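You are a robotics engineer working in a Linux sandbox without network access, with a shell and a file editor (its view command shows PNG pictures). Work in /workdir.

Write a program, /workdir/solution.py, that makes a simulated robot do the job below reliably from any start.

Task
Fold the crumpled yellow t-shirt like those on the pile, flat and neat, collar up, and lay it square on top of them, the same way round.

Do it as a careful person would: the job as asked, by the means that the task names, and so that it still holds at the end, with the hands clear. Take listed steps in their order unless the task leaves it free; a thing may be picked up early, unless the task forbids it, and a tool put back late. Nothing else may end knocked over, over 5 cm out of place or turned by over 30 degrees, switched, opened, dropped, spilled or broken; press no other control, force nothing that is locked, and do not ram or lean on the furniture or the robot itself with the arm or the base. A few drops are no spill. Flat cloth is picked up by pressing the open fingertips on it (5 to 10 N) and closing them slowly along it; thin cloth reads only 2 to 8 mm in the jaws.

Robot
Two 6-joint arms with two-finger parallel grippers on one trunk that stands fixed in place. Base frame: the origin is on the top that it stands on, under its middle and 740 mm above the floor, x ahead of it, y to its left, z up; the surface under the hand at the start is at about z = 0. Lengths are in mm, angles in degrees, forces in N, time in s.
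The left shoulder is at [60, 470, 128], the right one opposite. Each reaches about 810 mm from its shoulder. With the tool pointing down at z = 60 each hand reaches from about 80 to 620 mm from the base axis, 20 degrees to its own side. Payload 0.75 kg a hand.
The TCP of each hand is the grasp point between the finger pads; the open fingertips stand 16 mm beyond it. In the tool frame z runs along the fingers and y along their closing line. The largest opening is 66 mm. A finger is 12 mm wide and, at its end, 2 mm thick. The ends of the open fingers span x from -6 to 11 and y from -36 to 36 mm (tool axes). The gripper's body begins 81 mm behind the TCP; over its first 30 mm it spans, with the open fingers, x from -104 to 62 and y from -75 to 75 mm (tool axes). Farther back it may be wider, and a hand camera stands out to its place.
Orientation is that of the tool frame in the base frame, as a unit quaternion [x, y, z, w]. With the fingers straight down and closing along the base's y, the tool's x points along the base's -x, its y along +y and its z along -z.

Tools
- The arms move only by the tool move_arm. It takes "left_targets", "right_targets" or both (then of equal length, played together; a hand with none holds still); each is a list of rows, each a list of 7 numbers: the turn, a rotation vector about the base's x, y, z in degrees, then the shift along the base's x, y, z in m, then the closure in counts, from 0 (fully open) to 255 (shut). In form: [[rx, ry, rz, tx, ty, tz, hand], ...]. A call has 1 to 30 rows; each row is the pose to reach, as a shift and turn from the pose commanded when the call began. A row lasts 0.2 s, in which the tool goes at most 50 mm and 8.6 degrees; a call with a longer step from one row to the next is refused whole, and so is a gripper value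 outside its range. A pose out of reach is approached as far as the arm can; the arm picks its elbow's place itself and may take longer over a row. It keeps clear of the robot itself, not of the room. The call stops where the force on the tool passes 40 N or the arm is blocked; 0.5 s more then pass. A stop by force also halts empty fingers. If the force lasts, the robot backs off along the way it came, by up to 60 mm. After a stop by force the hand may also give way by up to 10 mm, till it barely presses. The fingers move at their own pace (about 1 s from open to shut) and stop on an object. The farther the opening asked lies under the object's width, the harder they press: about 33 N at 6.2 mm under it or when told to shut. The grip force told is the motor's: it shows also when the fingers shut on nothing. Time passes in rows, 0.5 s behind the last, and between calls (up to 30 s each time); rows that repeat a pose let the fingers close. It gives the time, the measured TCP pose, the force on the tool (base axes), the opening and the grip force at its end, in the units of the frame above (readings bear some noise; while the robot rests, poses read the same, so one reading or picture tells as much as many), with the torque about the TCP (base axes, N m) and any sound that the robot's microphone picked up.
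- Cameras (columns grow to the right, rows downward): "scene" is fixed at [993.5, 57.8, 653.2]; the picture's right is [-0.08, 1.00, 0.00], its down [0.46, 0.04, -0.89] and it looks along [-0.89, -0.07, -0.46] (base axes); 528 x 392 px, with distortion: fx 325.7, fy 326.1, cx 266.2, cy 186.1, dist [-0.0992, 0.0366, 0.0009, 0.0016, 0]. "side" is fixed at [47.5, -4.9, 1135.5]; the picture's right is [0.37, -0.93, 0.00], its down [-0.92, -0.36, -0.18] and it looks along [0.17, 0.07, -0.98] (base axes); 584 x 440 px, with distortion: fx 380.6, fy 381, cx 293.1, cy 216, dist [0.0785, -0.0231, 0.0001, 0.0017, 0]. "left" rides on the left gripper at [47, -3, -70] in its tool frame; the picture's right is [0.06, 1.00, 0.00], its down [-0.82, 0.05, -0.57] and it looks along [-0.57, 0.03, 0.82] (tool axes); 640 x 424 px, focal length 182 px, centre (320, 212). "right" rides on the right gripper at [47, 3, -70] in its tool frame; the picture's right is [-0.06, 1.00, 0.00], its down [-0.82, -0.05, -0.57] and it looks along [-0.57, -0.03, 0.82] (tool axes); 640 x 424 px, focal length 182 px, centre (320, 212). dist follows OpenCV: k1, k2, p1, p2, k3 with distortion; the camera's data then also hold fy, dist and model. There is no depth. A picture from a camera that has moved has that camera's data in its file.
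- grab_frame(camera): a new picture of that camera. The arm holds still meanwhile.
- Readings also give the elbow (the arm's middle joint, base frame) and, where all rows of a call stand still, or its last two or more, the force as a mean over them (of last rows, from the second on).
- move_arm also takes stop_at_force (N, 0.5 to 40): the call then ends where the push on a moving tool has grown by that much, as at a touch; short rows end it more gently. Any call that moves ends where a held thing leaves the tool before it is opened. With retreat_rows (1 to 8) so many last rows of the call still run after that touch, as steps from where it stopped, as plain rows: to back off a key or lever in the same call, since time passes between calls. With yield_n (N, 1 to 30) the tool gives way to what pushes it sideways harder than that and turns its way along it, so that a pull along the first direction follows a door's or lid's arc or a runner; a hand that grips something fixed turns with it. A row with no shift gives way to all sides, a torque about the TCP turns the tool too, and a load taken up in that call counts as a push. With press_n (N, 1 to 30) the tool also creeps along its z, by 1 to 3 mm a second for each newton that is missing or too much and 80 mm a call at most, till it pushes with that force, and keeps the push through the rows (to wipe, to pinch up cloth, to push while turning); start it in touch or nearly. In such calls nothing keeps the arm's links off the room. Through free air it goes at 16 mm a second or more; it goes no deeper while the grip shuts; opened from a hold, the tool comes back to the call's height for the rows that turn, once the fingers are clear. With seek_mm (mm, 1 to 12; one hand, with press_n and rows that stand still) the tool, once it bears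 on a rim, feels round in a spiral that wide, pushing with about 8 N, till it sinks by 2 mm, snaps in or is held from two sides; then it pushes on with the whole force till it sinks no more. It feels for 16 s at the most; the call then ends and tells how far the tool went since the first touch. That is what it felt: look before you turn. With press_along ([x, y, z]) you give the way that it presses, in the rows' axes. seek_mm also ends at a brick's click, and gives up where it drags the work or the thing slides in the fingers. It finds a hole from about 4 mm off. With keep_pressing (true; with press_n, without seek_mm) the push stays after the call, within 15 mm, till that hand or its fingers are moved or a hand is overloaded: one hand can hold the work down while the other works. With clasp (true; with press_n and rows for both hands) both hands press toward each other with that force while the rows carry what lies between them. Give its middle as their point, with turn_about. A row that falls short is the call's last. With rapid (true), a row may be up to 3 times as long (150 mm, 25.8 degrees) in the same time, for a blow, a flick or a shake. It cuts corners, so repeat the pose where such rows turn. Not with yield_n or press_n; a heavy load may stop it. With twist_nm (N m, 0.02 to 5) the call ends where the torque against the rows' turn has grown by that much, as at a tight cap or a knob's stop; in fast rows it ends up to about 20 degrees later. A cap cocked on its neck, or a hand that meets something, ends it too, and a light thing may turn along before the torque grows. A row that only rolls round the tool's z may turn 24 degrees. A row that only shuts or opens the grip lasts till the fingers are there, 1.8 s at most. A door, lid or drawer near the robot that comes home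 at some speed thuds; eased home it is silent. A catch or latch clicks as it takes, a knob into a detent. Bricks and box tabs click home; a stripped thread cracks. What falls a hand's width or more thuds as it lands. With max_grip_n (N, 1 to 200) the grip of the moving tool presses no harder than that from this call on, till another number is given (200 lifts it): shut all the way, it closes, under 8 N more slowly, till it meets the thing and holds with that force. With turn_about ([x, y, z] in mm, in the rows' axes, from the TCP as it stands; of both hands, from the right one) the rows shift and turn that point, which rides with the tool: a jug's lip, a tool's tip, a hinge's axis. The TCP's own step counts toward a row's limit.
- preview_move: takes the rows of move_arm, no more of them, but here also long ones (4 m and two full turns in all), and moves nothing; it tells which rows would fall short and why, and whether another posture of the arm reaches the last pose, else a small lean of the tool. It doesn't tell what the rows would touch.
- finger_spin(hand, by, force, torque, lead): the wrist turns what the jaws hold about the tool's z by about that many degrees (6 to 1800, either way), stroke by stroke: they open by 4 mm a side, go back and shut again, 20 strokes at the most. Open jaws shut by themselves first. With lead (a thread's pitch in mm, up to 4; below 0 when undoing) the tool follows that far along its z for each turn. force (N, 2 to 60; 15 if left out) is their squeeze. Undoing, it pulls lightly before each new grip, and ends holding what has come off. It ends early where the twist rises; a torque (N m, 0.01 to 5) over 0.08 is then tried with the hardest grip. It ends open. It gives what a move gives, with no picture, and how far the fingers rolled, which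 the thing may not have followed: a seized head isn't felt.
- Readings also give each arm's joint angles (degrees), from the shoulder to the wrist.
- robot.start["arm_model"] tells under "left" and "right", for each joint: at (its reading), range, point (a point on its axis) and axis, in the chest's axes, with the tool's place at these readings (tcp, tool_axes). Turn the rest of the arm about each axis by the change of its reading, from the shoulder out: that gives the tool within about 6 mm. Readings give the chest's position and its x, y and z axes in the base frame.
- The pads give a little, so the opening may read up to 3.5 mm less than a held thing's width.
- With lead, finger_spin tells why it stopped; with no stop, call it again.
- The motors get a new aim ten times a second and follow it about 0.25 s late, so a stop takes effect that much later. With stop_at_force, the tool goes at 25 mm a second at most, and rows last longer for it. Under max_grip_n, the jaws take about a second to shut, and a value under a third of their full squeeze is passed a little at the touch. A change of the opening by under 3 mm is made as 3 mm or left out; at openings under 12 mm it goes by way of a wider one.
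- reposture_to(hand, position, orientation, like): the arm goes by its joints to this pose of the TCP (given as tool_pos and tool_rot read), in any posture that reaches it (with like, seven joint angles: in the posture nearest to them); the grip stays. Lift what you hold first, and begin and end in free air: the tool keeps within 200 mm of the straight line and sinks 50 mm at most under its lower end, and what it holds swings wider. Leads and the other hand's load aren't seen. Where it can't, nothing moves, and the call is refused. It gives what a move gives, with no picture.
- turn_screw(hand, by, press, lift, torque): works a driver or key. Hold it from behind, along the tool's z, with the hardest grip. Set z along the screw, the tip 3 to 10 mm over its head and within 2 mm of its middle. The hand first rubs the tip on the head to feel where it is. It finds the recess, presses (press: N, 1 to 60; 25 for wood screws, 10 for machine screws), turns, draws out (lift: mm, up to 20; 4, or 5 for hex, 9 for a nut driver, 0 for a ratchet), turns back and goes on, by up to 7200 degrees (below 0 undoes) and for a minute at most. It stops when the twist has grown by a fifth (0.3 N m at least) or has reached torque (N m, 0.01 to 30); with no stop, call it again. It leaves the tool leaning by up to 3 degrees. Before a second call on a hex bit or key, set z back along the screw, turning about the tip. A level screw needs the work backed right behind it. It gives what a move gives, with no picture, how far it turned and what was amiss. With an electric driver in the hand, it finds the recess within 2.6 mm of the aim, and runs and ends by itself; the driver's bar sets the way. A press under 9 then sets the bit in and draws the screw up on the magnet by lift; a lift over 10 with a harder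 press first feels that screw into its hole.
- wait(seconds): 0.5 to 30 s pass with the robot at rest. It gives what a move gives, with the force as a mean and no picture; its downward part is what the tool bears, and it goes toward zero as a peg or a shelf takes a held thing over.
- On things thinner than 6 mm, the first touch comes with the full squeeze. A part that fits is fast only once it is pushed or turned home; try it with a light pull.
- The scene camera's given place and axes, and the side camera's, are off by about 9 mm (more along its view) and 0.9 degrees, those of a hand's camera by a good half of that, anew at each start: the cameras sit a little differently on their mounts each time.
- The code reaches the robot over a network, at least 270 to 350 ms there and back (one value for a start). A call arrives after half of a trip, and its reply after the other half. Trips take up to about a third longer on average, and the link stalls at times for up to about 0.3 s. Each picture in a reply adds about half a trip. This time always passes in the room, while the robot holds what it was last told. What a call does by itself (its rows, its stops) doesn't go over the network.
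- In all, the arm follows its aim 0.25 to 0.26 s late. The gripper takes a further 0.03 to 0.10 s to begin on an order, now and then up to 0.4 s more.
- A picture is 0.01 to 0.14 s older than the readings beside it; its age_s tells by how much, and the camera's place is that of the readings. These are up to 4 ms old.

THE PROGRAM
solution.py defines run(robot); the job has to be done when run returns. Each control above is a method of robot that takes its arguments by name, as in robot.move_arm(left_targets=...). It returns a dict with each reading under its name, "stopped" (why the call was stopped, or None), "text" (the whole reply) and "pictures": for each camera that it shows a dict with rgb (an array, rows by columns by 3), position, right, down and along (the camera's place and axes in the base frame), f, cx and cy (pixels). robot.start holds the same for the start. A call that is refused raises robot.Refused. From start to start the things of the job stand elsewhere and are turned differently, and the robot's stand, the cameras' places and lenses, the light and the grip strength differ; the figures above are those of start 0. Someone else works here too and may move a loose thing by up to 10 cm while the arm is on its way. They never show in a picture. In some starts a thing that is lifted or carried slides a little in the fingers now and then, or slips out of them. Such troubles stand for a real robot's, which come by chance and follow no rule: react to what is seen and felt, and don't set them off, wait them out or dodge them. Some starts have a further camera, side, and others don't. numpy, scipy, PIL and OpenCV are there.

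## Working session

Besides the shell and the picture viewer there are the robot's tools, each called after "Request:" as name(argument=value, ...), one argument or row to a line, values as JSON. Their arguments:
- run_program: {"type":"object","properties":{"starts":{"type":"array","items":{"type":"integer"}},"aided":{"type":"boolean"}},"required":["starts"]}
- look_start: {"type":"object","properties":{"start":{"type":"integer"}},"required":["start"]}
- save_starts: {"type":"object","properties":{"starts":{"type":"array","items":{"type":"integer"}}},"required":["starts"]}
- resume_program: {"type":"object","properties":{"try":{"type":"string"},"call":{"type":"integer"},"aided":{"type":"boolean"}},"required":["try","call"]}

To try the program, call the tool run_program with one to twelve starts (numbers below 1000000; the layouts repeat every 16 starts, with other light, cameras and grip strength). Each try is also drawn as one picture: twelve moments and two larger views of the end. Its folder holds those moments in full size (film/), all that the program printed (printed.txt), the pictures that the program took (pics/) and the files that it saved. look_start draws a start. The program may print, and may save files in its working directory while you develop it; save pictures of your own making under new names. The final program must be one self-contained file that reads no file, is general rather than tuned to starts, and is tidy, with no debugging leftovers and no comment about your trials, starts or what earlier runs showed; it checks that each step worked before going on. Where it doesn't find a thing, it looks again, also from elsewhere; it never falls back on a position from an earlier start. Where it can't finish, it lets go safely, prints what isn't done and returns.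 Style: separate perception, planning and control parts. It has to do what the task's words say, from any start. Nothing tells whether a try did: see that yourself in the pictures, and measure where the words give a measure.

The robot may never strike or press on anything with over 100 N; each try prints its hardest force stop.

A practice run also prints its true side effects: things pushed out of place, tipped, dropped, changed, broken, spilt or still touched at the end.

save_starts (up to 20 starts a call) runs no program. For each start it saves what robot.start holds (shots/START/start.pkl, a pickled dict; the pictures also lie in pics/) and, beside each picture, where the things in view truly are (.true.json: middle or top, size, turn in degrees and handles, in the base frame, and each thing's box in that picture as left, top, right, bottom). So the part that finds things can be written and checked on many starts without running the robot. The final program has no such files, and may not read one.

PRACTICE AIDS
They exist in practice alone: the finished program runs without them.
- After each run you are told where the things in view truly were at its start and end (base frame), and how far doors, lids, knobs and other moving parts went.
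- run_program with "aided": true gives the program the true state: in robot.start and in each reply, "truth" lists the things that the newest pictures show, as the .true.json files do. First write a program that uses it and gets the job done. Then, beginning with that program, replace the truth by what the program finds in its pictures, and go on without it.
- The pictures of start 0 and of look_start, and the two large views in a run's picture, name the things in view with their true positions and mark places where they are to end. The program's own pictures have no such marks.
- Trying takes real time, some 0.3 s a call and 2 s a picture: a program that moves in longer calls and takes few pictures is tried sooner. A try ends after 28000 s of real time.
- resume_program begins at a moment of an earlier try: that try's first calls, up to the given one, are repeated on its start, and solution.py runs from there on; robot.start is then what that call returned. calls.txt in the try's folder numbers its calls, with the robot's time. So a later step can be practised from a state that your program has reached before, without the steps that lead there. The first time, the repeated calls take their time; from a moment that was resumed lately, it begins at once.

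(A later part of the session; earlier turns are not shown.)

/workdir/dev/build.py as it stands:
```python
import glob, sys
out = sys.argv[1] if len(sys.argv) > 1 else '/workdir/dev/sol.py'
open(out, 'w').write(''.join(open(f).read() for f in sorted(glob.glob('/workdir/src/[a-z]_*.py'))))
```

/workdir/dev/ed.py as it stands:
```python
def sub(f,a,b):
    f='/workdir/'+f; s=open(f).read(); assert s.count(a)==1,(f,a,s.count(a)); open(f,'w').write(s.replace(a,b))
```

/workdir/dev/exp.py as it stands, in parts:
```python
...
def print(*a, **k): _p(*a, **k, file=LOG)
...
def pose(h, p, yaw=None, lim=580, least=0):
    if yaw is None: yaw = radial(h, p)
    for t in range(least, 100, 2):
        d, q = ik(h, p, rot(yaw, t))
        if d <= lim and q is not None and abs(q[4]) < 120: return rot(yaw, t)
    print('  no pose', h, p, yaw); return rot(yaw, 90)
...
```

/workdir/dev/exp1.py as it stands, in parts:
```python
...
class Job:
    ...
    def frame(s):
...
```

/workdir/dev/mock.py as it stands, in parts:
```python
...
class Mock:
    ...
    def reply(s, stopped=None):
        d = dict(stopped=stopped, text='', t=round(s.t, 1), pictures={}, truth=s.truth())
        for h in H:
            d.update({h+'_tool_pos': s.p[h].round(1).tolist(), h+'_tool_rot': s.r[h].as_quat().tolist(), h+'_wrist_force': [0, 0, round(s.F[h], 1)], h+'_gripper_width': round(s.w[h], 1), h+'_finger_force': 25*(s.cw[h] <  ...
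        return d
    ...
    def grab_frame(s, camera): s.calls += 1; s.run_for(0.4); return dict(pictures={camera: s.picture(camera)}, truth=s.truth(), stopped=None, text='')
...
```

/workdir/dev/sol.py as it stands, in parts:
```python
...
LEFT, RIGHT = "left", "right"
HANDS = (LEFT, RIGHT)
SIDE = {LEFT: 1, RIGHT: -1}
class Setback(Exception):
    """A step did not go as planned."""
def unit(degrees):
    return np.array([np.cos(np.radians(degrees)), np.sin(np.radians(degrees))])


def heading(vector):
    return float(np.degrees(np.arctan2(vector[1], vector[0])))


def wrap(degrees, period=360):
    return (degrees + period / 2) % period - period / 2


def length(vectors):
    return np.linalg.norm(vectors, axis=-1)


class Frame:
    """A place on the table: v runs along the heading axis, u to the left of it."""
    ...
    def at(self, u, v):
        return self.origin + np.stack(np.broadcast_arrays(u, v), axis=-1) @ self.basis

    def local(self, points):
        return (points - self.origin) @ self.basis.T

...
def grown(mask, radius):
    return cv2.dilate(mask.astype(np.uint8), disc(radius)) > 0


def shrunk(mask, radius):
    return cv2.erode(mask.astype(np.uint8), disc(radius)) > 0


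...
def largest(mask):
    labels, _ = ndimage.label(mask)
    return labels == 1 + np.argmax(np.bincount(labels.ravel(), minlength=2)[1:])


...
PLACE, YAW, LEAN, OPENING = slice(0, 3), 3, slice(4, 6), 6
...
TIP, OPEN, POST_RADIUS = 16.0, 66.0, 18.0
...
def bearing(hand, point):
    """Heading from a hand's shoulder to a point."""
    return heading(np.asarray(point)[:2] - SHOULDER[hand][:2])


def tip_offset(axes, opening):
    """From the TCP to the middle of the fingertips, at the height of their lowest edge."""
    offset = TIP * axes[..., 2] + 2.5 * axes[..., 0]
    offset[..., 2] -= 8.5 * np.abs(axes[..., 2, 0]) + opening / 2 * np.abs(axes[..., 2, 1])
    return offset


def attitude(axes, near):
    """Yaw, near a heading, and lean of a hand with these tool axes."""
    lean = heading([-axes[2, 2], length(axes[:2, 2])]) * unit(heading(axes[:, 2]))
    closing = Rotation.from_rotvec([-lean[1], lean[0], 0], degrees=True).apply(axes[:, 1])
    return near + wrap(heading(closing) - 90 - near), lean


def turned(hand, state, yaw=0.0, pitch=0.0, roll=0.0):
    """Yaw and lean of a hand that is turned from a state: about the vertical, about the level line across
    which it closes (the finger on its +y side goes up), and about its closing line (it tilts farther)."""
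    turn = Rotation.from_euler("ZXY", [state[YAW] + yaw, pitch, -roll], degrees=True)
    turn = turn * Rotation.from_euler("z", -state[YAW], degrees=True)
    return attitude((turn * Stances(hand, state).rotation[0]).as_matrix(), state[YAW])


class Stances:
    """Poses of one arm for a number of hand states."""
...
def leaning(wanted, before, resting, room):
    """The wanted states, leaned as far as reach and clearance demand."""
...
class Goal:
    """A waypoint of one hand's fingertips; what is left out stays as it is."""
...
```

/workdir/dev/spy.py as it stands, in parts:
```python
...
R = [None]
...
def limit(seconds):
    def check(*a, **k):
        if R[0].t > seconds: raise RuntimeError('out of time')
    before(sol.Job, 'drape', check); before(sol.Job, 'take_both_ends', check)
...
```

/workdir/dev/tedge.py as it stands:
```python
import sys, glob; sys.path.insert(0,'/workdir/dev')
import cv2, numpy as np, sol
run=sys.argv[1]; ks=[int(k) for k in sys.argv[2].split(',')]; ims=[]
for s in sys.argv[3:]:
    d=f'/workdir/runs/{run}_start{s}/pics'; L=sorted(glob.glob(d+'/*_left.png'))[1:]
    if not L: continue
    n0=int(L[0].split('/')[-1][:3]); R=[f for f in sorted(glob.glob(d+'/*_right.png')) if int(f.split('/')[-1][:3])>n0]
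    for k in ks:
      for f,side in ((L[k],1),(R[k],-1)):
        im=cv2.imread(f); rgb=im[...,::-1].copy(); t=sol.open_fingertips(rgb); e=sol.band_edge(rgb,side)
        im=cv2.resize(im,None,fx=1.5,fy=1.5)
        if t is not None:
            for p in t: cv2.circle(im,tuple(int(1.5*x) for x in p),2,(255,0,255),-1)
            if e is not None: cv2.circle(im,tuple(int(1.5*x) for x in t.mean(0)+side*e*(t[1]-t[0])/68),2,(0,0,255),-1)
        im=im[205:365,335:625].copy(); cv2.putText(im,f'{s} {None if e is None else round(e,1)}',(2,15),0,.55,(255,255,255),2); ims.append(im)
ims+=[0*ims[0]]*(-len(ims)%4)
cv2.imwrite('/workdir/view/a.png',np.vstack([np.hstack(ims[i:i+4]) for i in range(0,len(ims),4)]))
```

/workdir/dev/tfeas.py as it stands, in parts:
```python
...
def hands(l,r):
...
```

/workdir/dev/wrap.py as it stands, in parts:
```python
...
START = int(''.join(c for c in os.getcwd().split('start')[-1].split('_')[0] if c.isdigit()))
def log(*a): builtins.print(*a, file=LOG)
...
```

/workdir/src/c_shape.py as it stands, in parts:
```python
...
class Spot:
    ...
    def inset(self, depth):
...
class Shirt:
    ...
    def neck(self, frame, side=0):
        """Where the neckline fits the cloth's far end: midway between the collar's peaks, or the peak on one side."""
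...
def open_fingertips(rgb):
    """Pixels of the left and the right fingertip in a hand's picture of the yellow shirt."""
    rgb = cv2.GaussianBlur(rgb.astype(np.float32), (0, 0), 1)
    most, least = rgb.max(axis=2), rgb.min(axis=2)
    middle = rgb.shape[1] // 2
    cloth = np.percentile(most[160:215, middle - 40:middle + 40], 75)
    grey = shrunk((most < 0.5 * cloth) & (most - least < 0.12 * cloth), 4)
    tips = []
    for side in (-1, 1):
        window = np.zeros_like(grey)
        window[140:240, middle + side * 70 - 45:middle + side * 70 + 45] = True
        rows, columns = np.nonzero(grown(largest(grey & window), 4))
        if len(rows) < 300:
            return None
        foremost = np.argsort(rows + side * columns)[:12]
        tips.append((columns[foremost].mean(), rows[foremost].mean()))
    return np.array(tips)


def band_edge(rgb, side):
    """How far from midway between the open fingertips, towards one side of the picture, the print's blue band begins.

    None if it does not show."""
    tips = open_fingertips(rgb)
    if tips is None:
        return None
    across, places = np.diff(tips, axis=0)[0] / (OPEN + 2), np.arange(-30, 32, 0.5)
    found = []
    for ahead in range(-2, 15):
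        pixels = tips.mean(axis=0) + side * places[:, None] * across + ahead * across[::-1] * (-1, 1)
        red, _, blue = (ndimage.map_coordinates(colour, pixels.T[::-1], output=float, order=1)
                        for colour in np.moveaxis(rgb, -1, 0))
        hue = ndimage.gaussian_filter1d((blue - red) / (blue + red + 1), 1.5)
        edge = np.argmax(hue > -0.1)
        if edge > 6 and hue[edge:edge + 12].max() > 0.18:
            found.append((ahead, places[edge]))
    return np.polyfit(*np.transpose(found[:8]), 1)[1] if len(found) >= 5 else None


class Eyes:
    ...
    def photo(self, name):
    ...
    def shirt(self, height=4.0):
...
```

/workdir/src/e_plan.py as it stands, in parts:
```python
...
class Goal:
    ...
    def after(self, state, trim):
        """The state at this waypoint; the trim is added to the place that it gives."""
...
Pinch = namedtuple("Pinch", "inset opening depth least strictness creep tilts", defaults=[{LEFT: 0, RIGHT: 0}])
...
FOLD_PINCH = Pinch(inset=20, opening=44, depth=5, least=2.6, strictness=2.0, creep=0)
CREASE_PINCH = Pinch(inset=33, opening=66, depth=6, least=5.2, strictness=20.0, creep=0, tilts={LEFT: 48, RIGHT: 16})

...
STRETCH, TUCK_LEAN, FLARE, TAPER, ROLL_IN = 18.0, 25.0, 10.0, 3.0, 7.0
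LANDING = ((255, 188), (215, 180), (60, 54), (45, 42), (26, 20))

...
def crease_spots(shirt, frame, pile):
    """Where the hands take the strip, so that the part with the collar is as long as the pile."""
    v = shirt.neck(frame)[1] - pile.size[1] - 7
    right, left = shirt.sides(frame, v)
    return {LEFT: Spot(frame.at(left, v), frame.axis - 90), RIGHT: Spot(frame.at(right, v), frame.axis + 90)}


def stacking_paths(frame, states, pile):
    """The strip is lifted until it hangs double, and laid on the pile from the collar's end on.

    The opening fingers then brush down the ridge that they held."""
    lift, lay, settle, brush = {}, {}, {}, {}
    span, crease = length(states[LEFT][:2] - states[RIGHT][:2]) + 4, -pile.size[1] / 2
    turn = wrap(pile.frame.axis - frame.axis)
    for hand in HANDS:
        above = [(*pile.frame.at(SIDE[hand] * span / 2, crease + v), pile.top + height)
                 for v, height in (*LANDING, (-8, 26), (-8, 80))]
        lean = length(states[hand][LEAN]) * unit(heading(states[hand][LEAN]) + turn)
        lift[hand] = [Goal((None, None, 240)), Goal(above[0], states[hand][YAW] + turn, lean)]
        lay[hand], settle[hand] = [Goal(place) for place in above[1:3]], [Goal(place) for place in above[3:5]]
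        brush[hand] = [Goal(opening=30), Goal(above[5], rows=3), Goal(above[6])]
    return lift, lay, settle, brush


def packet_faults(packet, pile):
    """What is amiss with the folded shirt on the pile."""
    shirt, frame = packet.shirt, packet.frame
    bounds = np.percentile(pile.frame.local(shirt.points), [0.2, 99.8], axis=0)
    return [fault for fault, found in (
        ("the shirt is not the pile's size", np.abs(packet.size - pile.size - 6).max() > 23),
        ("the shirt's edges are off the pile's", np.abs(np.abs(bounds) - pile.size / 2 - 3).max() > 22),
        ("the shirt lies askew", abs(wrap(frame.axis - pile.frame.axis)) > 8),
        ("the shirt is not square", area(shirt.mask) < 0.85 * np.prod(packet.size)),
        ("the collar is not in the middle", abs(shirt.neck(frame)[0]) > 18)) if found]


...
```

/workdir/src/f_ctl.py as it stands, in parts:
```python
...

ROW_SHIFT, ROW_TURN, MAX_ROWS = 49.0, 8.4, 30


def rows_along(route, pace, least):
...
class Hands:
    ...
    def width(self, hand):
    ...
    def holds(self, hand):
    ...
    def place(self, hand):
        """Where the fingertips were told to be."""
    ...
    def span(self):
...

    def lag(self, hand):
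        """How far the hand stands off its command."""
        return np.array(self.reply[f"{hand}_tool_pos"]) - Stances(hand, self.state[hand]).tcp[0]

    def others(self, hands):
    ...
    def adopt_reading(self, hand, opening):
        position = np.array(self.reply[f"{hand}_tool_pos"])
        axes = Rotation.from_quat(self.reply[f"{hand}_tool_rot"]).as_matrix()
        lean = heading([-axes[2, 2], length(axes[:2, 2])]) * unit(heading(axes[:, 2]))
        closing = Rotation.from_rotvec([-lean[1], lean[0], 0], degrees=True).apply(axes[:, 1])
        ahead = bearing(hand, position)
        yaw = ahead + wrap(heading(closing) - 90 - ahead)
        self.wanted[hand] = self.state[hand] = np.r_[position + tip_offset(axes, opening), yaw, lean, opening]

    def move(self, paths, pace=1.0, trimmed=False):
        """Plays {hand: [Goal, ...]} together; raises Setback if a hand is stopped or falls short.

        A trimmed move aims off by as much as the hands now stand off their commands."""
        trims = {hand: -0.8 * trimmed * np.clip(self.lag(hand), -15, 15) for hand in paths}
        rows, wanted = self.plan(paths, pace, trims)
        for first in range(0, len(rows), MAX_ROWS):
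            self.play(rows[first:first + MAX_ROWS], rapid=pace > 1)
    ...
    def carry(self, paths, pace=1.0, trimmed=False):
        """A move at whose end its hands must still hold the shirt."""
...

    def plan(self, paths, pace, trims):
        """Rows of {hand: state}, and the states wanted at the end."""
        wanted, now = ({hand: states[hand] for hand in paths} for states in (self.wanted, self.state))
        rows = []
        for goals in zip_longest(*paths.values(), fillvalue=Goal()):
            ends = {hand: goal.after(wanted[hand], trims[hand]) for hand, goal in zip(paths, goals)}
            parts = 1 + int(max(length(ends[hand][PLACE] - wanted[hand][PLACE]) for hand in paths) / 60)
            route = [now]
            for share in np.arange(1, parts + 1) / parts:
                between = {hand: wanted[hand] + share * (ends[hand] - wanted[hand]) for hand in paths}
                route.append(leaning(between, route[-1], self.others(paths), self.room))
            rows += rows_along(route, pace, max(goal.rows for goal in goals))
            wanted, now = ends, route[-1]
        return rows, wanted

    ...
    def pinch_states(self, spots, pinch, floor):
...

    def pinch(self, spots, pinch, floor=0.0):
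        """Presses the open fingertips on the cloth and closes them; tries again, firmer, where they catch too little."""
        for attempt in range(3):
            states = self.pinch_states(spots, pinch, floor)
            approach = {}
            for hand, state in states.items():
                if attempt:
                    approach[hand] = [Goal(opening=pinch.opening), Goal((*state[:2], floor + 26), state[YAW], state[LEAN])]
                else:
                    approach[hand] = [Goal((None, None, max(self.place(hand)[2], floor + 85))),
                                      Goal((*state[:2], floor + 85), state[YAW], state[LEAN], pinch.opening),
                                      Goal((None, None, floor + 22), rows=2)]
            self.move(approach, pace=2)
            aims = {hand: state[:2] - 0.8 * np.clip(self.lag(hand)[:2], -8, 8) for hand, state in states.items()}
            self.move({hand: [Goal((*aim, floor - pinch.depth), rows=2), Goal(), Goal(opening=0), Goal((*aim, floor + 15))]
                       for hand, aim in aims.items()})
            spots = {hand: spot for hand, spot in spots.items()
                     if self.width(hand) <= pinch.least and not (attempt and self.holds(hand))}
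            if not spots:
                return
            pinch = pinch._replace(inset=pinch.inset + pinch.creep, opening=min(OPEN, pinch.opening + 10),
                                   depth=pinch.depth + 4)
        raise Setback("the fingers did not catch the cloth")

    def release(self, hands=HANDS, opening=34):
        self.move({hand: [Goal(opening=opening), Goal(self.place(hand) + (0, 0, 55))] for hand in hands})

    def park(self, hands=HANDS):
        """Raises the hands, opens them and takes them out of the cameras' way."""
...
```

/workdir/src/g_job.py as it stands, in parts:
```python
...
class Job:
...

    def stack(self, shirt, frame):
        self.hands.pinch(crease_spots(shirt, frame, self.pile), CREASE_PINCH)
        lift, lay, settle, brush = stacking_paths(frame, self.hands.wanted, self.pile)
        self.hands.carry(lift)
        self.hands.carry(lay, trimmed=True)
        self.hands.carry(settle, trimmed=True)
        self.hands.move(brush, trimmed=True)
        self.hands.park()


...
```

View /workdir/view/a.png

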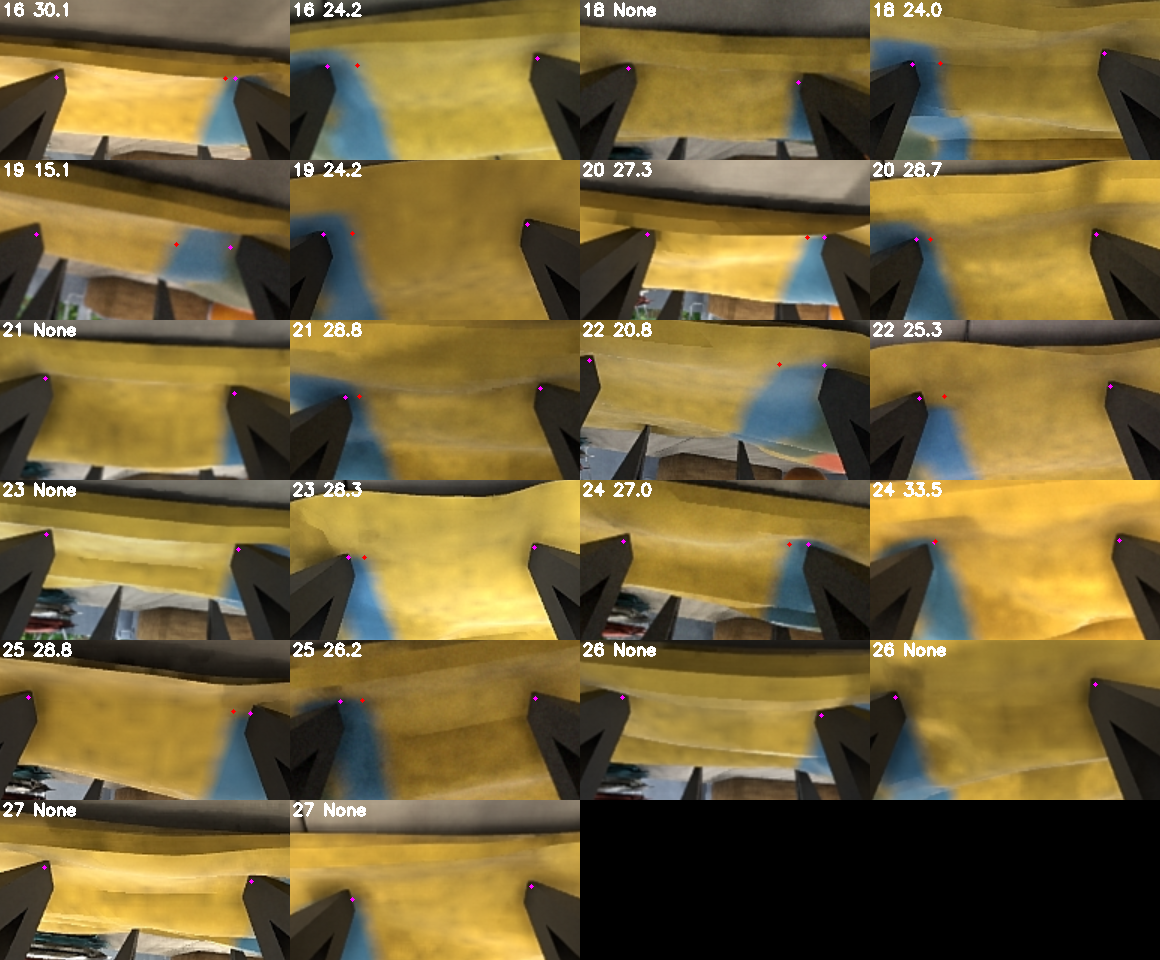

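```bash
cd /workdir; python3 - <<'E'
import sys; sys.path.insert(0,'dev')
from ed import sub
sub('src/c_shape.py','''    grey = shrunk((most < 0.5 * cloth) & (most - least < 0.12 * cloth), 4)
    tips = []
    for side in (-1, 1):
        window = np.zeros_like(grey)
        window[140:240, middle + side * 70 - 45:middle + side * 70 + 45] = True
        rows, columns = np.nonzero(grown(largest(grey & window), 4))
        if len(rows) < 300:
            return None
        foremost''','''    grey = (most < 0.5 * cloth) & (most - least < 0.12 * cloth)
    tips = []
    for side in (-1, 1):
        finger = np.zeros_like(grey)
        finger[140:240, middle + side * 70 - 45:middle + side * 70 + 45] = True
        finger = grown(largest(shrunk(finger & grey, 4)), 4)
        if finger.sum() < 300:
            return None
        finger &= most < np.percentile(most[finger], 75) + 0.1 * cloth
        rows, columns = np.nonzero(grown(largest(shrunk(finger, 2)), 2))
        foremost''')

# rigid moves, levelling, crease pinch
sub('src/f_ctl.py','''        position = np.array(self.reply[f"{hand}_tool_pos"])
        axes = Rotation.from_quat(self.reply[f"{hand}_tool_rot"]).as_matrix()
        lean = heading([-axes[2, 2], length(axes[:2, 2])]) * unit(heading(axes[:, 2]))
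        closing = Rotation.from_rotvec([-lean[1], lean[0], 0], degrees=True).apply(axes[:, 1])
        ahead = bearing(hand, position)
        yaw = ahead + wrap(heading(closing) - 90 - ahead)
        self.wanted[hand] = self.state[hand] = np.r_[position + tip_offset(axes, opening), yaw, lean, opening]

    def move(self, paths, pace=1.0, trimmed=False):
        """Plays {hand: [Goal, ...]} together; raises Setback if a hand is stopped or falls short.

        A trimmed move aims off by as much as the hands now stand off their commands."""
        trims = {hand: -0.8 * trimmed * np.clip(self.lag(hand), -15, 15) for hand in paths}
        rows, wanted = self.plan(paths, pace, trims)
''','''        position, axes = self.pose(hand)
        yaw, lean = attitude(axes, bearing(hand, position))
        self.wanted[hand] = self.state[hand] = np.r_[position + tip_offset(axes, opening), yaw, lean, opening]

    def move(self, paths, pace=1.0, trimmed=False, rigid=False):
        """Plays {hand: [Goal, ...]} together; raises Setback if a hand is stopped or falls short.

        A trimmed move aims off by as much as the hands now stand off their commands.
        A rigid one, for small moves about a stance that has been checked, does not lean."""
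        trims = {hand: -0.8 * trimmed * np.clip(self.lag(hand), -15, 15) for hand in paths}
        rows, wanted = self.plan(paths, pace, trims, rigid)
''')
sub('src/f_ctl.py','''    def plan(self, paths, pace, trims):''','''    def plan(self, paths, pace, trims, rigid):''')
sub('src/f_ctl.py','''route.append(leaning(between, route[-1], self.others(paths), self.room))''','''route.append(between if rigid else leaning(between, route[-1], self.others(paths), self.room))''')
sub('src/f_ctl.py','''    def lag(self, hand):
        """How far the hand stands off its command."""
        return np.array(self.reply[f"{hand}_tool_pos"]) - Stances(hand, self.state[hand]).tcp[0]
''','''    def pose(self, hand):
        """The TCP's place and the tool's axes, as read."""
        return np.array(self.reply[f"{hand}_tool_pos"]), Rotation.from_quat(self.reply[f"{hand}_tool_rot"]).as_matrix()

    def fingertips(self, hand):
        """Where the lowest edges of the open fingertips are read to be; that on the tool's +y comes first."""
        position, axes = self.pose(hand)
        return position + tip_offset(axes, 0) + np.outer((OPEN / 2, -OPEN / 2), axes[:, 1])

    def lag(self, hand):
        """How far the hand stands off its command."""
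        return self.pose(hand)[0] - Stances(hand, self.state[hand]).tcp[0]
''')
s=open('src/f_ctl.py').read()
a=s.index('    def pinch(self, spots, pinch, floor=0.0):'); b=s.index('    def release(')
s=s[:a]+'''    def approach(self, states, floor):
        """Brings the fingertips down to just above their places."""
        self.move({hand: [Goal((None, None, max(self.place(hand)[2], floor + 85))),
                          Goal((*state[:2], floor + 85), state[YAW], state[LEAN], state[OPENING]),
                          Goal((None, None, floor + 22), rows=2)] for hand, state in states.items()}, pace=2)

    def pinch(self, spots, pinch, floor=0.0):
        """Presses the open fingertips on the cloth and closes them; tries again, firmer, where they catch too little."""
        for attempt in range(3):
            states = self.pinch_states(spots, pinch, floor)
            if attempt:
                self.move({hand: [Goal(opening=pinch.opening), Goal((*state[:2], floor + 26), state[YAW], state[LEAN])]
                           for hand, state in states.items()}, pace=2)
            else:
                self.approach(states, floor)
            aims = {hand: state[:2] - 0.8 * np.clip(self.lag(hand)[:2], -8, 8) for hand, state in states.items()}
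            self.move({hand: [Goal((*aim, floor - pinch.depth), rows=2), Goal(), Goal(opening=0), Goal((*aim, floor + 15))]
                       for hand, aim in aims.items()}, rigid=True)
            spots = {hand: spot for hand, spot in spots.items()
                     if self.width(hand) <= pinch.least and not (attempt and self.holds(hand))}
            if not spots:
                return
            pinch = pinch._replace(inset=pinch.inset + pinch.creep, opening=min(OPEN, pinch.opening + 10),
                                   depth=pinch.depth + 4)
        raise Setback("the fingers did not catch the cloth")

    def level(self, states):
        """Touches the bare table with each fingertip in turn, and sets the open hands truly level.

        Returns the height at which each hand reads the table."""
        self.approach(states, 0.0)
        heights = {hand: [] for hand in states}
        for finger, pitch in enumerate((-ROCKING, ROCKING)):
            self.move({hand: [Goal((None, None, 16), *turned(hand, state, pitch=pitch)), Goal((None, None, -14), rows=3), Goal()]
                       for hand, state in states.items()}, rigid=True)
            for hand in states:
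                heights[hand].append(self.fingertips(hand)[finger, 2])
        pitches = {hand: np.clip(heading([OPEN, first - second]), -ROCKING, ROCKING) for hand, (first, second) in heights.items()}
        self.move({hand: [Goal((None, None, 40), *turned(hand, state, pitch=pitches[hand]), rows=2)]
                   for hand, state in states.items()}, rigid=True)
        return {hand: np.mean(heights[hand]) for hand in states}

'''+s[b:]
s=s.replace('ROW_SHIFT, ROW_TURN, MAX_ROWS = 49.0, 8.4, 30\n','ROW_SHIFT, ROW_TURN, MAX_ROWS = 49.0, 8.4, 30\nROCKING = 9.0\n')
open('src/f_ctl.py','w').write(s)
E
python3 dev/build.py; python3 dev/tedge.py 015 1 19 22 16 20; sed -n 1,200p dev/mock.py
```

```text
"""Mock robot on the local cloth model."""
import sys, os, pickle, json, time, numpy as np, cv2
sys.path.insert(0, '/workdir/dev')
from scipy.spatial.transform import Rotation as R
import cloth, geo, ctl
H = ('left', 'right')
def box(c, M, half):
    s = np.array([[i, j, k] for i in (-1, 1) for j in (-1, 1) for k in (-1, 1)])*half
    v = c + s@M.T
    return v[[[0,1,3],[0,3,2],[4,5,7],[4,7,6],[0,1,5],[0,5,4],[2,3,7],[2,7,6],[0,2,6],[0,6,4],[1,3,7],[1,7,5]]]
def link(a, b, w):
    z = (b-a)/np.linalg.norm(b-a); x = np.cross(z, [0.01, 0.02, 1]); x /= np.linalg.norm(x)
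    return box((a+b)/2, np.c_[x, np.cross(z, x), z], [w, w, np.linalg.norm(b-a)/2])
class Mock:
    class Refused(Exception): pass
    def __init__(s, start, seed=0, flat=None, slip=0, true_camera=None, **kw):
        s.rng = np.random.default_rng(seed); s.c = cloth.Cloth(**kw); s.t = 0; s.slip = slip; s.calls = 0
        st = pickle.load(open(f'/workdir/shots/{start}/start.pkl', 'rb')); s.cams = st['pictures']; s.bg = {}; s.true = {}
        y = [t for t in json.load(open(f'/workdir/shots/{start}/pics/000_side.true.json'))['things'] if 'yellow' in t['name']][0]
        for k in ('side', 'scene'):
            c = s.cams[k]; m = np.zeros(c['rgb'].shape[:2], np.uint8); a = np.linspace(0, 6.28, 30)
            hsv = cv2.cvtColor(c['rgb'], cv2.COLOR_RGB2HSV_FULL)
            cv2.fillConvexPoly(m, cv2.convexHull(np.vstack([geo.project(c, np.c_[y['centre'][0]+145*np.cos(a), y['centre'][1]+145*np.sin(a), 0*a+z]) for z in (0, 60)]).astype(np.int32)), 1)
            q = ((hsv[..., 1] > 100) & (hsv[..., 0] > 22) & (hsv[..., 0] < 45) & (m > 0)).astype(np.uint8); m[:] = 0
            if q.any(): cv2.fillConvexPoly(m, cv2.convexHull(cv2.findNonZero(q)), 1)
            s.bg[k] = cv2.inpaint(c['rgb'], cv2.dilate(m, np.ones((9, 9))), 5, cv2.INPAINT_TELEA)
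            s.true[k] = true_camera(c) if true_camera else c
        s.cp = {h: np.array(st[h+'_tool_pos']) for h in H}; s.cr = {h: R.from_quat(st[h+'_tool_rot']) for h in H}
        s.p = dict(s.cp); s.r = dict(s.cr); s.cw = {h: 66. for h in H}; s.w = dict(s.cw); s.hold = {h: None for h in H}; s.F = {h: 0 for h in H}
        s.err = {h: np.r_[s.rng.normal(0, 2.5, 2), 0] for h in H}; s.tex = cloth.texture(); s.quiet = 0; s.frames = []
        c = s.c; a = s.rng.uniform(0, 360)
        if flat is not None:
            x, yy, a, up = flat; uv = (c.uv-(0, 200))*(1 if up else -1, 1)
            c.X[:] = R.from_euler('z', a-90, degrees=True).apply(np.c_[uv, 0*uv[:, 0]+1.5])+(x, yy, 0)
        else:
            c.X[:] = R.from_euler('z', a, degrees=True).apply(np.c_[(c.uv-(0, 200))*(s.rng.choice([-1, 1]), 1), 0*c.uv[:, 0]+1.5])+(330, 150, 0)
            k = [s.rng.integers(len(c.X))]; p = c.X[k].copy(); top = np.array([[330, 150, 480]]); c.P[5] = 6
            for i in range(90): c.step(k, p+(top-p)*min(1, i/60))
            for i in range(70): c.step(k, top-[20*np.sin(i/6), 20*np.cos(i/9)-20, 400*i/70])
            for i in range(40): c.step()
            c.P[5] = 3; c.X[:, :2] += np.array(y['centre'][:2])+(40, 0)-c.X[:, :2].mean(0); c.V[:] = 0
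        s.start = {**st, **s.reply(), 'pictures': {k: s.picture(k) for k in ('side', 'scene')}}
    def truth(s):
        k = s.c.X[s.c.keys].round().tolist()
        return [dict(name='yellow t-shirt', own_corners=k[:4], neck=k[4], lies_open=0, top_z=round(s.c.X[:, 2].max()))]
    def reply(s, stopped=None):
        d = dict(stopped=stopped, text='', t=round(s.t, 1), pictures={}, truth=s.truth())
        for h in H:
            d.update({h+'_tool_pos': s.p[h].round(1).tolist(), h+'_tool_rot': s.r[h].as_quat().tolist(), h+'_wrist_force': [0, 0, round(s.F[h], 1)], h+'_gripper_width': round(s.w[h], 1), h+'_finger_force': 25*(s.cw[h] < 1)})
        return d
    def support(s, p):
        P = s.c.P; return P[14] if P[10] < p[0] < P[11] and P[12] < p[1] < P[13] else 0
    def tick(s):
        s.t += 0.02; idx = []; tg = []; X = s.c.X; near = False; lost = None
        for h in H:
            s.p[h] = s.p[h]+(s.cp[h]-s.p[h])*0.13; s.r[h] = R.from_rotvec((s.cr[h]*s.r[h].inv()).as_rotvec()*0.13)*s.r[h]
            M = s.r[h].as_matrix(); tip = s.p[h]+16*M[:, 2]; low = tip[2]+min(11*M[2, 0], -6*M[2, 0])-abs(M[2, 1])*s.w[h]/2; fl = s.support(tip)
            loc = (X-s.p[h]-s.err[h])@M; G = s.hold[h]
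            under = (np.hypot(*(X[:, :2]-tip[:2]).T) < 14) & (X[:, 2] < fl+30)
            fl += 0 if G or s.cw[h] < 1 else min(under.sum(), 6)*1.
            s.F[h] = max(0, fl-(s.cp[h][2]-s.p[h][2]+low))*2 if low < fl+0.5 else 0
            if low < fl: s.p[h] = s.p[h]+(0, 0, fl-low)
            w0 = s.w[h]; s.w[h] += np.clip(s.cw[h]-w0, -1.4, 1.4)
            if G is None and s.cw[h] < w0-0.5 and w0 > 15 and low < fl+4:
                k = np.nonzero((abs(loc[:, 0]-2.5) < 13) & (abs(loc[:, 1]) < w0/2+4) & (loc[:, 2] > -25))[0]
                if len(k) and w0 > 15: G = s.hold[h] = dict(k=k, loc=loc[k], w0=w0, wmin=min(2+len(k)*0.5, 12), share=1.)
            if G and s.cw[h] > G['w0']*G['share']+4 and s.w[h] > G['wmin']+5: G = s.hold[h] = None
            if G and s.slip and s.w[h] < G['wmin']+1 and low > 80 and s.rng.random() < s.slip*0.02: G = s.hold[h] = None; lost = h
            if G:
                s.w[h] = max(s.w[h], G['wmin']); f = G['share'] = min(G['share'], s.w[h]/G['w0']); q = G['loc'].copy(); g = np.sqrt(1-f*f)
                up = np.maximum(G['w0']/2-abs(q[:, 1]), 0); lay = 16-q[:, 2]
                q[:, 1] = q[:, 1]*f+np.sign(q[:, 1])*g*(1+0.5*(lay-lay.min())); q[:, 2] -= up*g*0.9
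                idx += list(G['k']); tg += list(s.p[h]+s.err[h]+q@M.T)
        if idx or s.quiet < 25:
            s.c.step(np.array(idx, int), np.array(tg)); s.quiet = 0 if idx else s.quiet+1 if np.percentile(abs(s.c.V), 97)/s.c.P[0] < 12 else 0
            if s.quiet == 25: s.c.V[:] = 0
        return lost
    def run_for(s, T):
        for _ in range(round(T/0.02)): s.tick()
    def move_arm(s, left_targets=None, right_targets=None, rapid=False, **kw):
        s.calls += 1; rows = {h: np.array(v, float) for h, v in zip(H, (left_targets, right_targets)) if v is not None}; k = 3 if rapid else 1
        assert len({len(v) for v in rows.values()}) == 1 and all(1 <= len(v) <= 30 for v in rows.values())
        P = {}; Q = {}; W = {}
        for h, v in rows.items():
            P[h] = np.vstack([s.cp[h], s.cp[h]+1000*v[:, 3:6]]); Q[h] = [s.cr[h]]+[R.from_rotvec(a, degrees=True)*s.cr[h] for a in v[:, :3]]; W[h] = 66*(1-v[:, 6]/255)
            assert np.linalg.norm(np.diff(P[h], axis=0), axis=1).max() <= 50*k and 0 <= v[:, 6].min() and v[:, 6].max() <= 255
            assert max(np.degrees((a*b.inv()).magnitude()) for a, b in zip(Q[h], Q[h][1:])) <= 8.6*k
            for p, q in zip(P[h][1:], Q[h][1:]):
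                d, j = ctl.ik(h, p, q)
                if d > 596 or j[1] > 69 or abs(j[4]) > 124 or abs(j[3]) > 110 or abs(j[5]) > 172: print('MOCK reach', h, p, d, j)
        s.run_for(0.16); stopped = None
        for i in range(len(next(iter(rows.values())))):
            for f in np.arange(1, 11)/10:
                for h in rows:
                    s.cp[h] = P[h][i]*(1-f)+P[h][i+1]*f; s.cr[h] = R.from_rotvec((Q[h][i+1]*Q[h][i].inv()).as_rotvec()*f)*Q[h][i]; s.cw[h] = W[h][i]
                lost = s.tick()
                if lost: stopped = f'stopped in row {i} ({lost} hand): the held thing left the tool; the commanded pose is now the measured one'
            if all(np.allclose(P[h][i], P[h][i+1]) for h in rows):
                for _ in range(50):
                    if all(abs(s.w[h]-s.cw[h]) < 1 or (s.hold[h] and s.w[h] <= s.hold[h]['wmin']) for h in rows): break
                    s.tick()
            if s.hold['left'] and s.hold['right']:
                a, b = s.hold['left']['k'], s.hold['right']['k']
                ex = (np.linalg.norm(s.c.X[a][:, None]-s.c.X[b], axis=2)-np.linalg.norm(s.c.uv[a][:, None]-s.c.uv[b], axis=2)).max()
                if ex > 18: print('MOCK overstretch', round(ex))
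            if stopped: break
        s.run_for(0.5)
        if stopped: s.cp = dict(s.p); s.cr = dict(s.r)
        r = s.reply(stopped); s.run_for(0.18); s.frames.append(s.film()); return r
    def wait(s, seconds): s.run_for(seconds); return s.reply()
    def scene_tris(s):
        out = []
        for h in H:
            M = s.r[h].as_matrix(); p = s.p[h]+s.err[h]; w = p-200*M[:, 2]; d, j = ctl.ik(h, s.p[h], s.r[h])
            out += [box(p+M@[2, y*(s.w[h]/2+4), -32], M, [7, 4, 48]) for y in (-1, 1)]+[box(p+M@[0, 0, -97], M, [25, 70, 16]), box(p+M@[-70, 0, -95], M, [25, 22, 16]), link(p-110*M[:, 2], w, 28)]
            if j is not None:
                a, b = np.radians([j[0], j[1]+11.3]); e = ctl.SH[h]+306*np.array([np.sin(b)*np.cos(a), np.sin(b)*np.sin(a), np.cos(b)]); out += [link(e, w, 26), link(ctl.SH[h], e, 20)]
        return np.vstack(out)
    def render(s, c, bg):
        X, T = s.c.X, s.c.T; tri = np.vstack([X[T], s.scene_tris()]); hh, ww = bg.shape[:2]
        G = cloth.raster(np.concatenate([geo.project(c, tri)*2+0.5, ((tri-c['position'])@c['along'])[..., None]], -1), 2*ww, 2*hh)
        im = cv2.resize(bg, (2*ww, 2*hh)); k = G[..., 1].round().astype(int); im[k >= len(T)] = (52, 52, 54); m = (k >= 0) & (k < len(T))
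        k = k[m]; b = np.c_[1-G[m][:, 2]-G[m][:, 3], G[m][:, 2:]]; uv = np.einsum('ij,ijk->ik', b, s.c.uv[T[k]])
        n = np.cross(X[T[:, 1]]-X[T[:, 0]], X[T[:, 2]]-X[T[:, 0]]); vn = 0*X
        for i in range(3): np.add.at(vn, T[:, i], n)
        vn /= np.linalg.norm(vn, axis=1)[:, None]; front = (n*(c['position']-X[T[:, 0]])).sum(1)[k] > 0
        N = np.einsum('ij,ijk->ik', b, vn[T[k]]); u, v = (uv[:, 0]+260).astype(int), uv[:, 1].astype(int).clip(0)
        col = np.where(front[:, None], s.tex[0][v, u], s.tex[1][v, u])*(0.55+0.45*abs(N[:, 2:]))
        z = np.zeros(m.shape, np.float32); z[m] = np.einsum('ij,ij->i', b, X[T[k], 2]); ao = 1-np.clip((cv2.GaussianBlur(z, (0, 0), 5)-z)*0.06, 0, 0.4)
        im[m] = col; im = cv2.resize((im*ao[..., None]).astype(np.float32), (ww, hh), interpolation=cv2.INTER_AREA)
        return np.clip(cv2.GaussianBlur(im, (0, 0), 0.6)+s.rng.normal(0, 2, im.shape), 0, 255).astype(np.uint8)
    def film(s):
        c = dict(position=np.array([900., 40, 1000]), right=np.array([0, 1., 0]), down=np.array([0.83, 0, -0.558]), along=np.array([-0.558, 0, -0.83]), f=270, cx=160, cy=125)
        bg = np.full((220, 320, 3), 170, np.uint8); P = s.c.P
        cv2.fillPoly(bg, [geo.project(c, [[P[10], P[12], P[14]], [P[11], P[12], P[14]], [P[11], P[13], P[14]], [P[10], P[13], P[14]]]).astype(np.int32)], (190, 80, 70))
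        im = s.render(c, bg); cv2.putText(im, '%d %.0fs x%d' % (s.calls, s.t, s.c.N[6]), (42, 34), 0, .45, (0, 0, 0)); return im
    def picture(s, k):
        if k in s.bg: return {**s.cams[k], 'rgb': s.render(s.true[k], s.bg[k])}
        M = s.r[k].as_matrix(); y = 1 if k == 'left' else -1; c = dict(position=s.p[k]+M@[47, -3*y, -70], right=M@[0, 1., 0], down=M@[-.821, 0, -.571], along=M@[-.571, 0, .821], f=182, cx=320, cy=212)
        u, v = np.meshgrid(np.arange(640.), np.arange(424.)); d = ((u-320)/182)[..., None]*c['right']+((v-212)/182)[..., None]*c['down']+c['along']
        P = c['position']+d*((52-c['position'][2])/np.minimum(d[..., 2:], -0.05)); q = geo.project(s.true['side'], P).astype(np.float32)
        tris, s.scene_tris = s.scene_tris, lambda: np.zeros((0, 3, 3)); im = s.render(c, cv2.remap(s.bg['side'], q[..., 0], q[..., 1], cv2.INTER_LINEAR)); s.scene_tris = tris
        return {**c, 'rgb': im}
    def grab_frame(s, camera): s.calls += 1; s.run_for(0.4); return dict(pictures={camera: s.picture(camera)}, truth=s.truth(), stopped=None, text='')
    def save_film(s, path, cols=6):
        f = [cv2.resize(a[20:200, 40:280], (200, 150), interpolation=cv2.INTER_AREA) for a in s.frames]; cols = 8; f += [0*f[0]]*(-len(f) % cols)
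        cv2.imwrite(path, np.vstack([np.hstack(f[i:i+cols]) for i in range(0, len(f), cols)])[..., ::-1])
if __name__ == '__main__':
    import runpy, traceback
    start = int(sys.argv[1]); kw = eval('dict(%s)' % (sys.argv[3] if len(sys.argv) > 3 else '')); d = f'/workdir/mock/m_start{start}'
    os.system(f'rm -rf {d}; mkdir -p {d}'); src = os.path.abspath(sys.argv[2]); os.chdir(d); t = time.time()
    m = Mock(start, **{'seed': start, **kw})
    try: runpy.run_path(src)['run'](m)
    except Exception: traceback.print_exc()
    m.save_film('film.png'); np.save('X.npy', m.c.X); print('mock', start, 'sim', round(m.t), 'real', round(time.time()-t))
```

View /workdir/view/a.png

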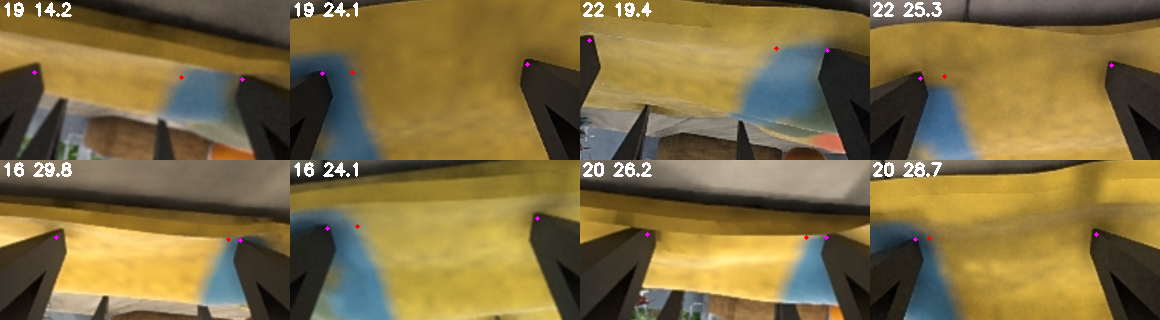

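```bash
cd /workdir; python3 - <<'E'
import sys; sys.path.insert(0,'dev')
from ed import sub
s=open('src/e_plan.py').read()
a=s.index('def stacking_paths('); b=s.index('def packet_faults(')
s=s[:a]+'''def stacking_paths(frame, states, pile):
    """The strip is lifted until it hangs double, and laid on the pile from the collar's end on.

    The hands keep their places and attitudes towards each other. The opening fingers then brush down the ridge."""
    lift, lay, settle, brush = {}, {}, {}, {}
    held = Frame((states[LEFT][:2] + states[RIGHT][:2]) / 2, frame.axis)
    turn = wrap(pile.frame.axis - frame.axis)
    for hand, state in states.items():
        u, v = held.local(state[:2]) + (2 * SIDE[hand], -pile.size[1] / 2)
        goals = [Goal((*pile.frame.at(u, v + along), pile.top + state[2] - LIFT + height),
                      *turned(hand, state, turn, SIDE[hand] * pitch, roll)) for along, height, pitch, roll in LANDING]
        lift[hand], lay[hand], settle[hand] = [Goal(state[PLACE] + (0, 0, 225)), goals[0]], goals[1:3], goals[3:5]
        brush[hand] = [Goal(opening=30), *goals[5:]]
    return lift, lay, settle, brush


'''+s[b:]
s=s.replace('LANDING = ((255, 188), (215, 180), (60, 54), (45, 42), (26, 20))','''BAND_TO_CREASE, FIRST_TOUCH, LIFT = 28.0, 12.0, 15.0
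# How the doubled strip comes down on the pile: way to go, height, and the hands' pitch and roll.
LANDING = ((252, 188, 45, 0), (212, 180, 35, 0), (57, 54, 0, 0), (42, 42, 0, 0), (23, 20, 0, 0),
           (-11, 26, 0, 0), (-11, 80, 0, 0))''')
s=s.replace('CREASE_PINCH = Pinch(inset=33, opening=66, depth=6, least=5.2, strictness=20.0, creep=0, tilts={LEFT: 48, RIGHT: 16})','CREASE_PINCH = Pinch(inset=45, opening=66, depth=10, least=5.2, strictness=20.0, creep=0, tilts={LEFT: 44, RIGHT: 20})')
s=s.replace('v = shirt.neck(frame)[1] - pile.size[1] - 7','v = shirt.neck(frame)[1] - pile.size[1] - 9')
open('src/e_plan.py','w').write(s)
sub('src/f_ctl.py',"Goal((*aim, floor + 15))]","Goal((*aim, floor + LIFT))]")
sub('src/g_job.py','''    def stack(self, shirt, frame):
        self.hands.pinch(crease_spots(shirt, frame, self.pile), CREASE_PINCH)
        lift, lay''','''    def take_crease(self, shirt, frame):
        """Pinches the strip with level fingertips, both hands equally far from the band of its print."""
        hands, (across, along) = self.hands, frame.basis
        spots = crease_spots(shirt, frame, self.pile)
        states = hands.pinch_states(spots, CREASE_PINCH, 0.0)
        floors = hands.level({hand: np.r_[spots[hand].inset(-45), states[hand][2:]] for hand in HANDS})
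        hands.move({hand: [Goal((*states[hand][:2] + (FIRST_TOUCH + 20) * along, floors[hand] + 35)),
                           Goal((*states[hand][:2] + FIRST_TOUCH * along, floors[hand] + 20)),
                           Goal((None, None, floors[hand] + 2), rows=2)] for hand in HANDS}, rigid=True)
        edges = {hand: band_edge(self.eyes.photo(hand).data["rgb"], SIDE[hand]) for hand in HANDS}
        press, close = {}, {}
        for hand, floor in floors.items():
            shift = -FIRST_TOUCH if None in edges.values() else edges[hand] - BAND_TO_CREASE
            aim = hands.place(hand)[:2] + shift * along - 0.8 * (hands.lag(hand)[:2] @ across) * across
            press[hand] = [Goal((None, None, floor + 24)), Goal((*aim, None)), Goal((None, None, floor + 2), rows=2),
                           Goal((*aim + 0.35 * CREASE_PINCH.depth * SIDE[hand] * across, floor - CREASE_PINCH.depth)), Goal()]
            close[hand] = [Goal(opening=0), Goal((*aim, floor + LIFT))]
        hands.move(press, rigid=True)
        hands.move(close, rigid=True)

    def stack(self, shirt, frame):
        self.take_crease(shirt, frame)
        lift, lay''')
E
python3 dev/build.py
cat > dev/v16.py <<'E'
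import sys; sys.path.insert(0, '/workdir/dev')
from spy import *
import copy
limit(125)
sol.STRICT_ATTEMPTS, sol.LENIENT_ATTEMPTS = 0, 1
K = (START-16) % 12
INSET, DEPTH, ROLL = (34, 44, 53)[K % 3], (7, 12)[K // 3 % 2], (0, 11)[K // 6]
sol.CREASE_PINCH = CREASE_PINCH._replace(inset=INSET, depth=DEPTH)
PILE_LANDING = ((252, 188, 20, ROLL), (212, 180, 15, ROLL), *sol.LANDING[2:]) if ROLL else sol.LANDING
log('VARIANT inset', INSET, 'depth', DEPTH, 'roll', ROLL)
def pics(*names):
    for n in names: R[0].grab_frame(camera=n)
def tell(n, H):
    out = []
    for h in HANDS:
        t = H.fingertips(h); a = Stances(h, H.state[h]).rotation.as_matrix()[0]
        out += ['|', H.state[h][:6], 'lag', H.lag(h), 'pitch %.1f/%.1f' % (heading([66, t[0, 2]-t[1, 2]]), np.degrees(a[2, 1])), 'z %.1f %.1f' % tuple(t[:, 2]), 'F', np.array(H.reply[h+'_wrist_force']), H.width(h)]
    log(n, *out)
def moved(r, H, paths, *a, **k):
    who = sys._getframe(2).f_code.co_name
    if who in ('level', 'take_crease'):
        tell(who.upper(), H)
        if who == 'take_crease' and len(paths[LEFT]) == 5:
            log('CHECK', *[sol.band_edge(R[0].grab_frame(camera=h)['pictures'][h]['rgb'], SIDE[h]) for h in HANDS])
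        if who == 'take_crease' and len(paths[LEFT]) == 2: pics('left', 'right')
after(sol.Hands, 'move', moved)
after(sol, 'band_edge', lambda r, *a: log('EDGE', r))
def stack(job, shirt, frame):
    H = job.hands
    job.take_crease(shirt, frame); states = dict(H.wanted)
    table = copy.copy(job.pile); table.top = 0; table.frame = Frame((300, 70), frame.axis)
    sol.LANDING = ((290, 232, 0, ROLL), (212, 180, 0, ROLL), *PILE_LANDING[2:])
    lift, lay, settle, brush = stacking_paths(frame, states, table)
    H.carry(lift); tell('HUNG', H); pics('scene')
    H.carry(lay, trimmed=True); H.carry(settle, trimmed=True); tell('TRIAL', H); pics('side')
    H.carry({h: [Goal((*table.frame.at(SIDE[h]*H.span()/2, 30), 170)), Goal((*table.frame.at(SIDE[h]*H.span()/2, 90), 250))] for h in HANDS})
    sol.LANDING = PILE_LANDING
    lift, lay, settle, brush = stacking_paths(frame, states, job.pile)
    H.carry({h: p[1:] for h, p in lift.items()}); tell('HUNG', H); pics('scene')
    H.carry(lay, trimmed=True); tell('LOW', H)
    H.carry(settle, trimmed=True); tell('LAID', H); pics('side')
    H.move(brush, trimmed=True)
    H.park(); pics('scene')
sol.Job.stack = stack
E
for s in 16 24 26; do (python3 dev/mock.py $s dev/v16.py "flat=(330,100,10,True)" > /tmp/m$s.txt 2>&1 &) ; done; sleep 100; cat /tmp/m{16,24,26}.txt; grep -v '^  #' mock/m_start24/log.txt | cut -c1-330
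```

```text
VARIANT inset 53 depth 7 roll 11
LOOK carry_out area 1378
PILE red [ 133. -253.] 1.4 [176. 215.] 67
LOOK spread area 1378
PINCH left [109. 201.] (8, 30, 3, 0.7, 1.0, 10, {'left': 0, 'right': 0}) dev -5 lean [0. 0.] held 3.0 at [109. 201.  15.]
LOOK take_both_ends area 658
PINCH right [420. 101.] (12, 34, 3, 0.7, 0.6, 10, {'left': 0, 'right': 0}) dev -40 lean [-6. 36.] held 4.0 at [420. 101.  15.]
LOOK open_out area 756
PINCH right [ 353. -117.] (12, 34, 3, 0.7, 0.6, 10, {'left': 0, 'right': 0}) dev 0 lean [0. 0.] held 2.5 at [ 353. -117.   15.]
LOOK open_out area 891
PINCH left [215. 225.] (12, 34, 3, 0.7, 0.6, 10, {'left': 0, 'right': 0}) dev -5 lean [0. 0.] held 3.5 at [215. 225.  15.]
LOOK open_out area 1028
PINCH left [207. 268.] (0, 34, 5, 0.7, 0.2, 6, {'left': 0, 'right': 0}) dev -20 lean [0. 0.] held 3.0 at [207. 268.  15.]
PINCH right [198. -13.] (0, 34, 5, 0.7, 0.2, 6, {'left': 0, 'right': 0}) dev 30 lean [0. 0.] held 3.0 at [198. -13.  15.]
LOOK spread area 1361
FLAT [88. 26.] 13 W [-154.  155.] [-154.  155.] neck [  0. 420.] u [-226.   -2.] [218. 418.]
FOLD -1 83 spots [-87.  -1.] [-88. 396.] ends [-87.  20.] [-88. 400.]
PINCH right [126. -55.] (20, 44, 5, 2.6, 2.0, 0, {'left': 0, 'right': 0}) dev 5 lean [0. 0.] held 4.5 at [126. -55.  15.]
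PINCH left [474.  24.] (20, 44, 5, 2.6, 2.0, 0, {'left': 0, 'right': 0}) dev -10 lean [12.  1.] held 4.0 at [474.  23.  15.]
LOOK tuck area 1095
FOLD 1 83 spots [49.  4.] [ 65. 404.] ends [50. 27.] [ 64. 410.]
PINCH right [101.  79.] (20, 44, 5, 2.6, 2.0, 0, {'left': 0, 'right': 0}) dev 5 lean [0. 0.] held 3.5 at [101.  80.  15.]
PINCH left [448. 174.] (20, 44, 5, 2.6, 2.0, 0, {'left': 0, 'right': 0}) dev -5 lean [0. 0.] held 4.0 at [448. 174.  15.]
```

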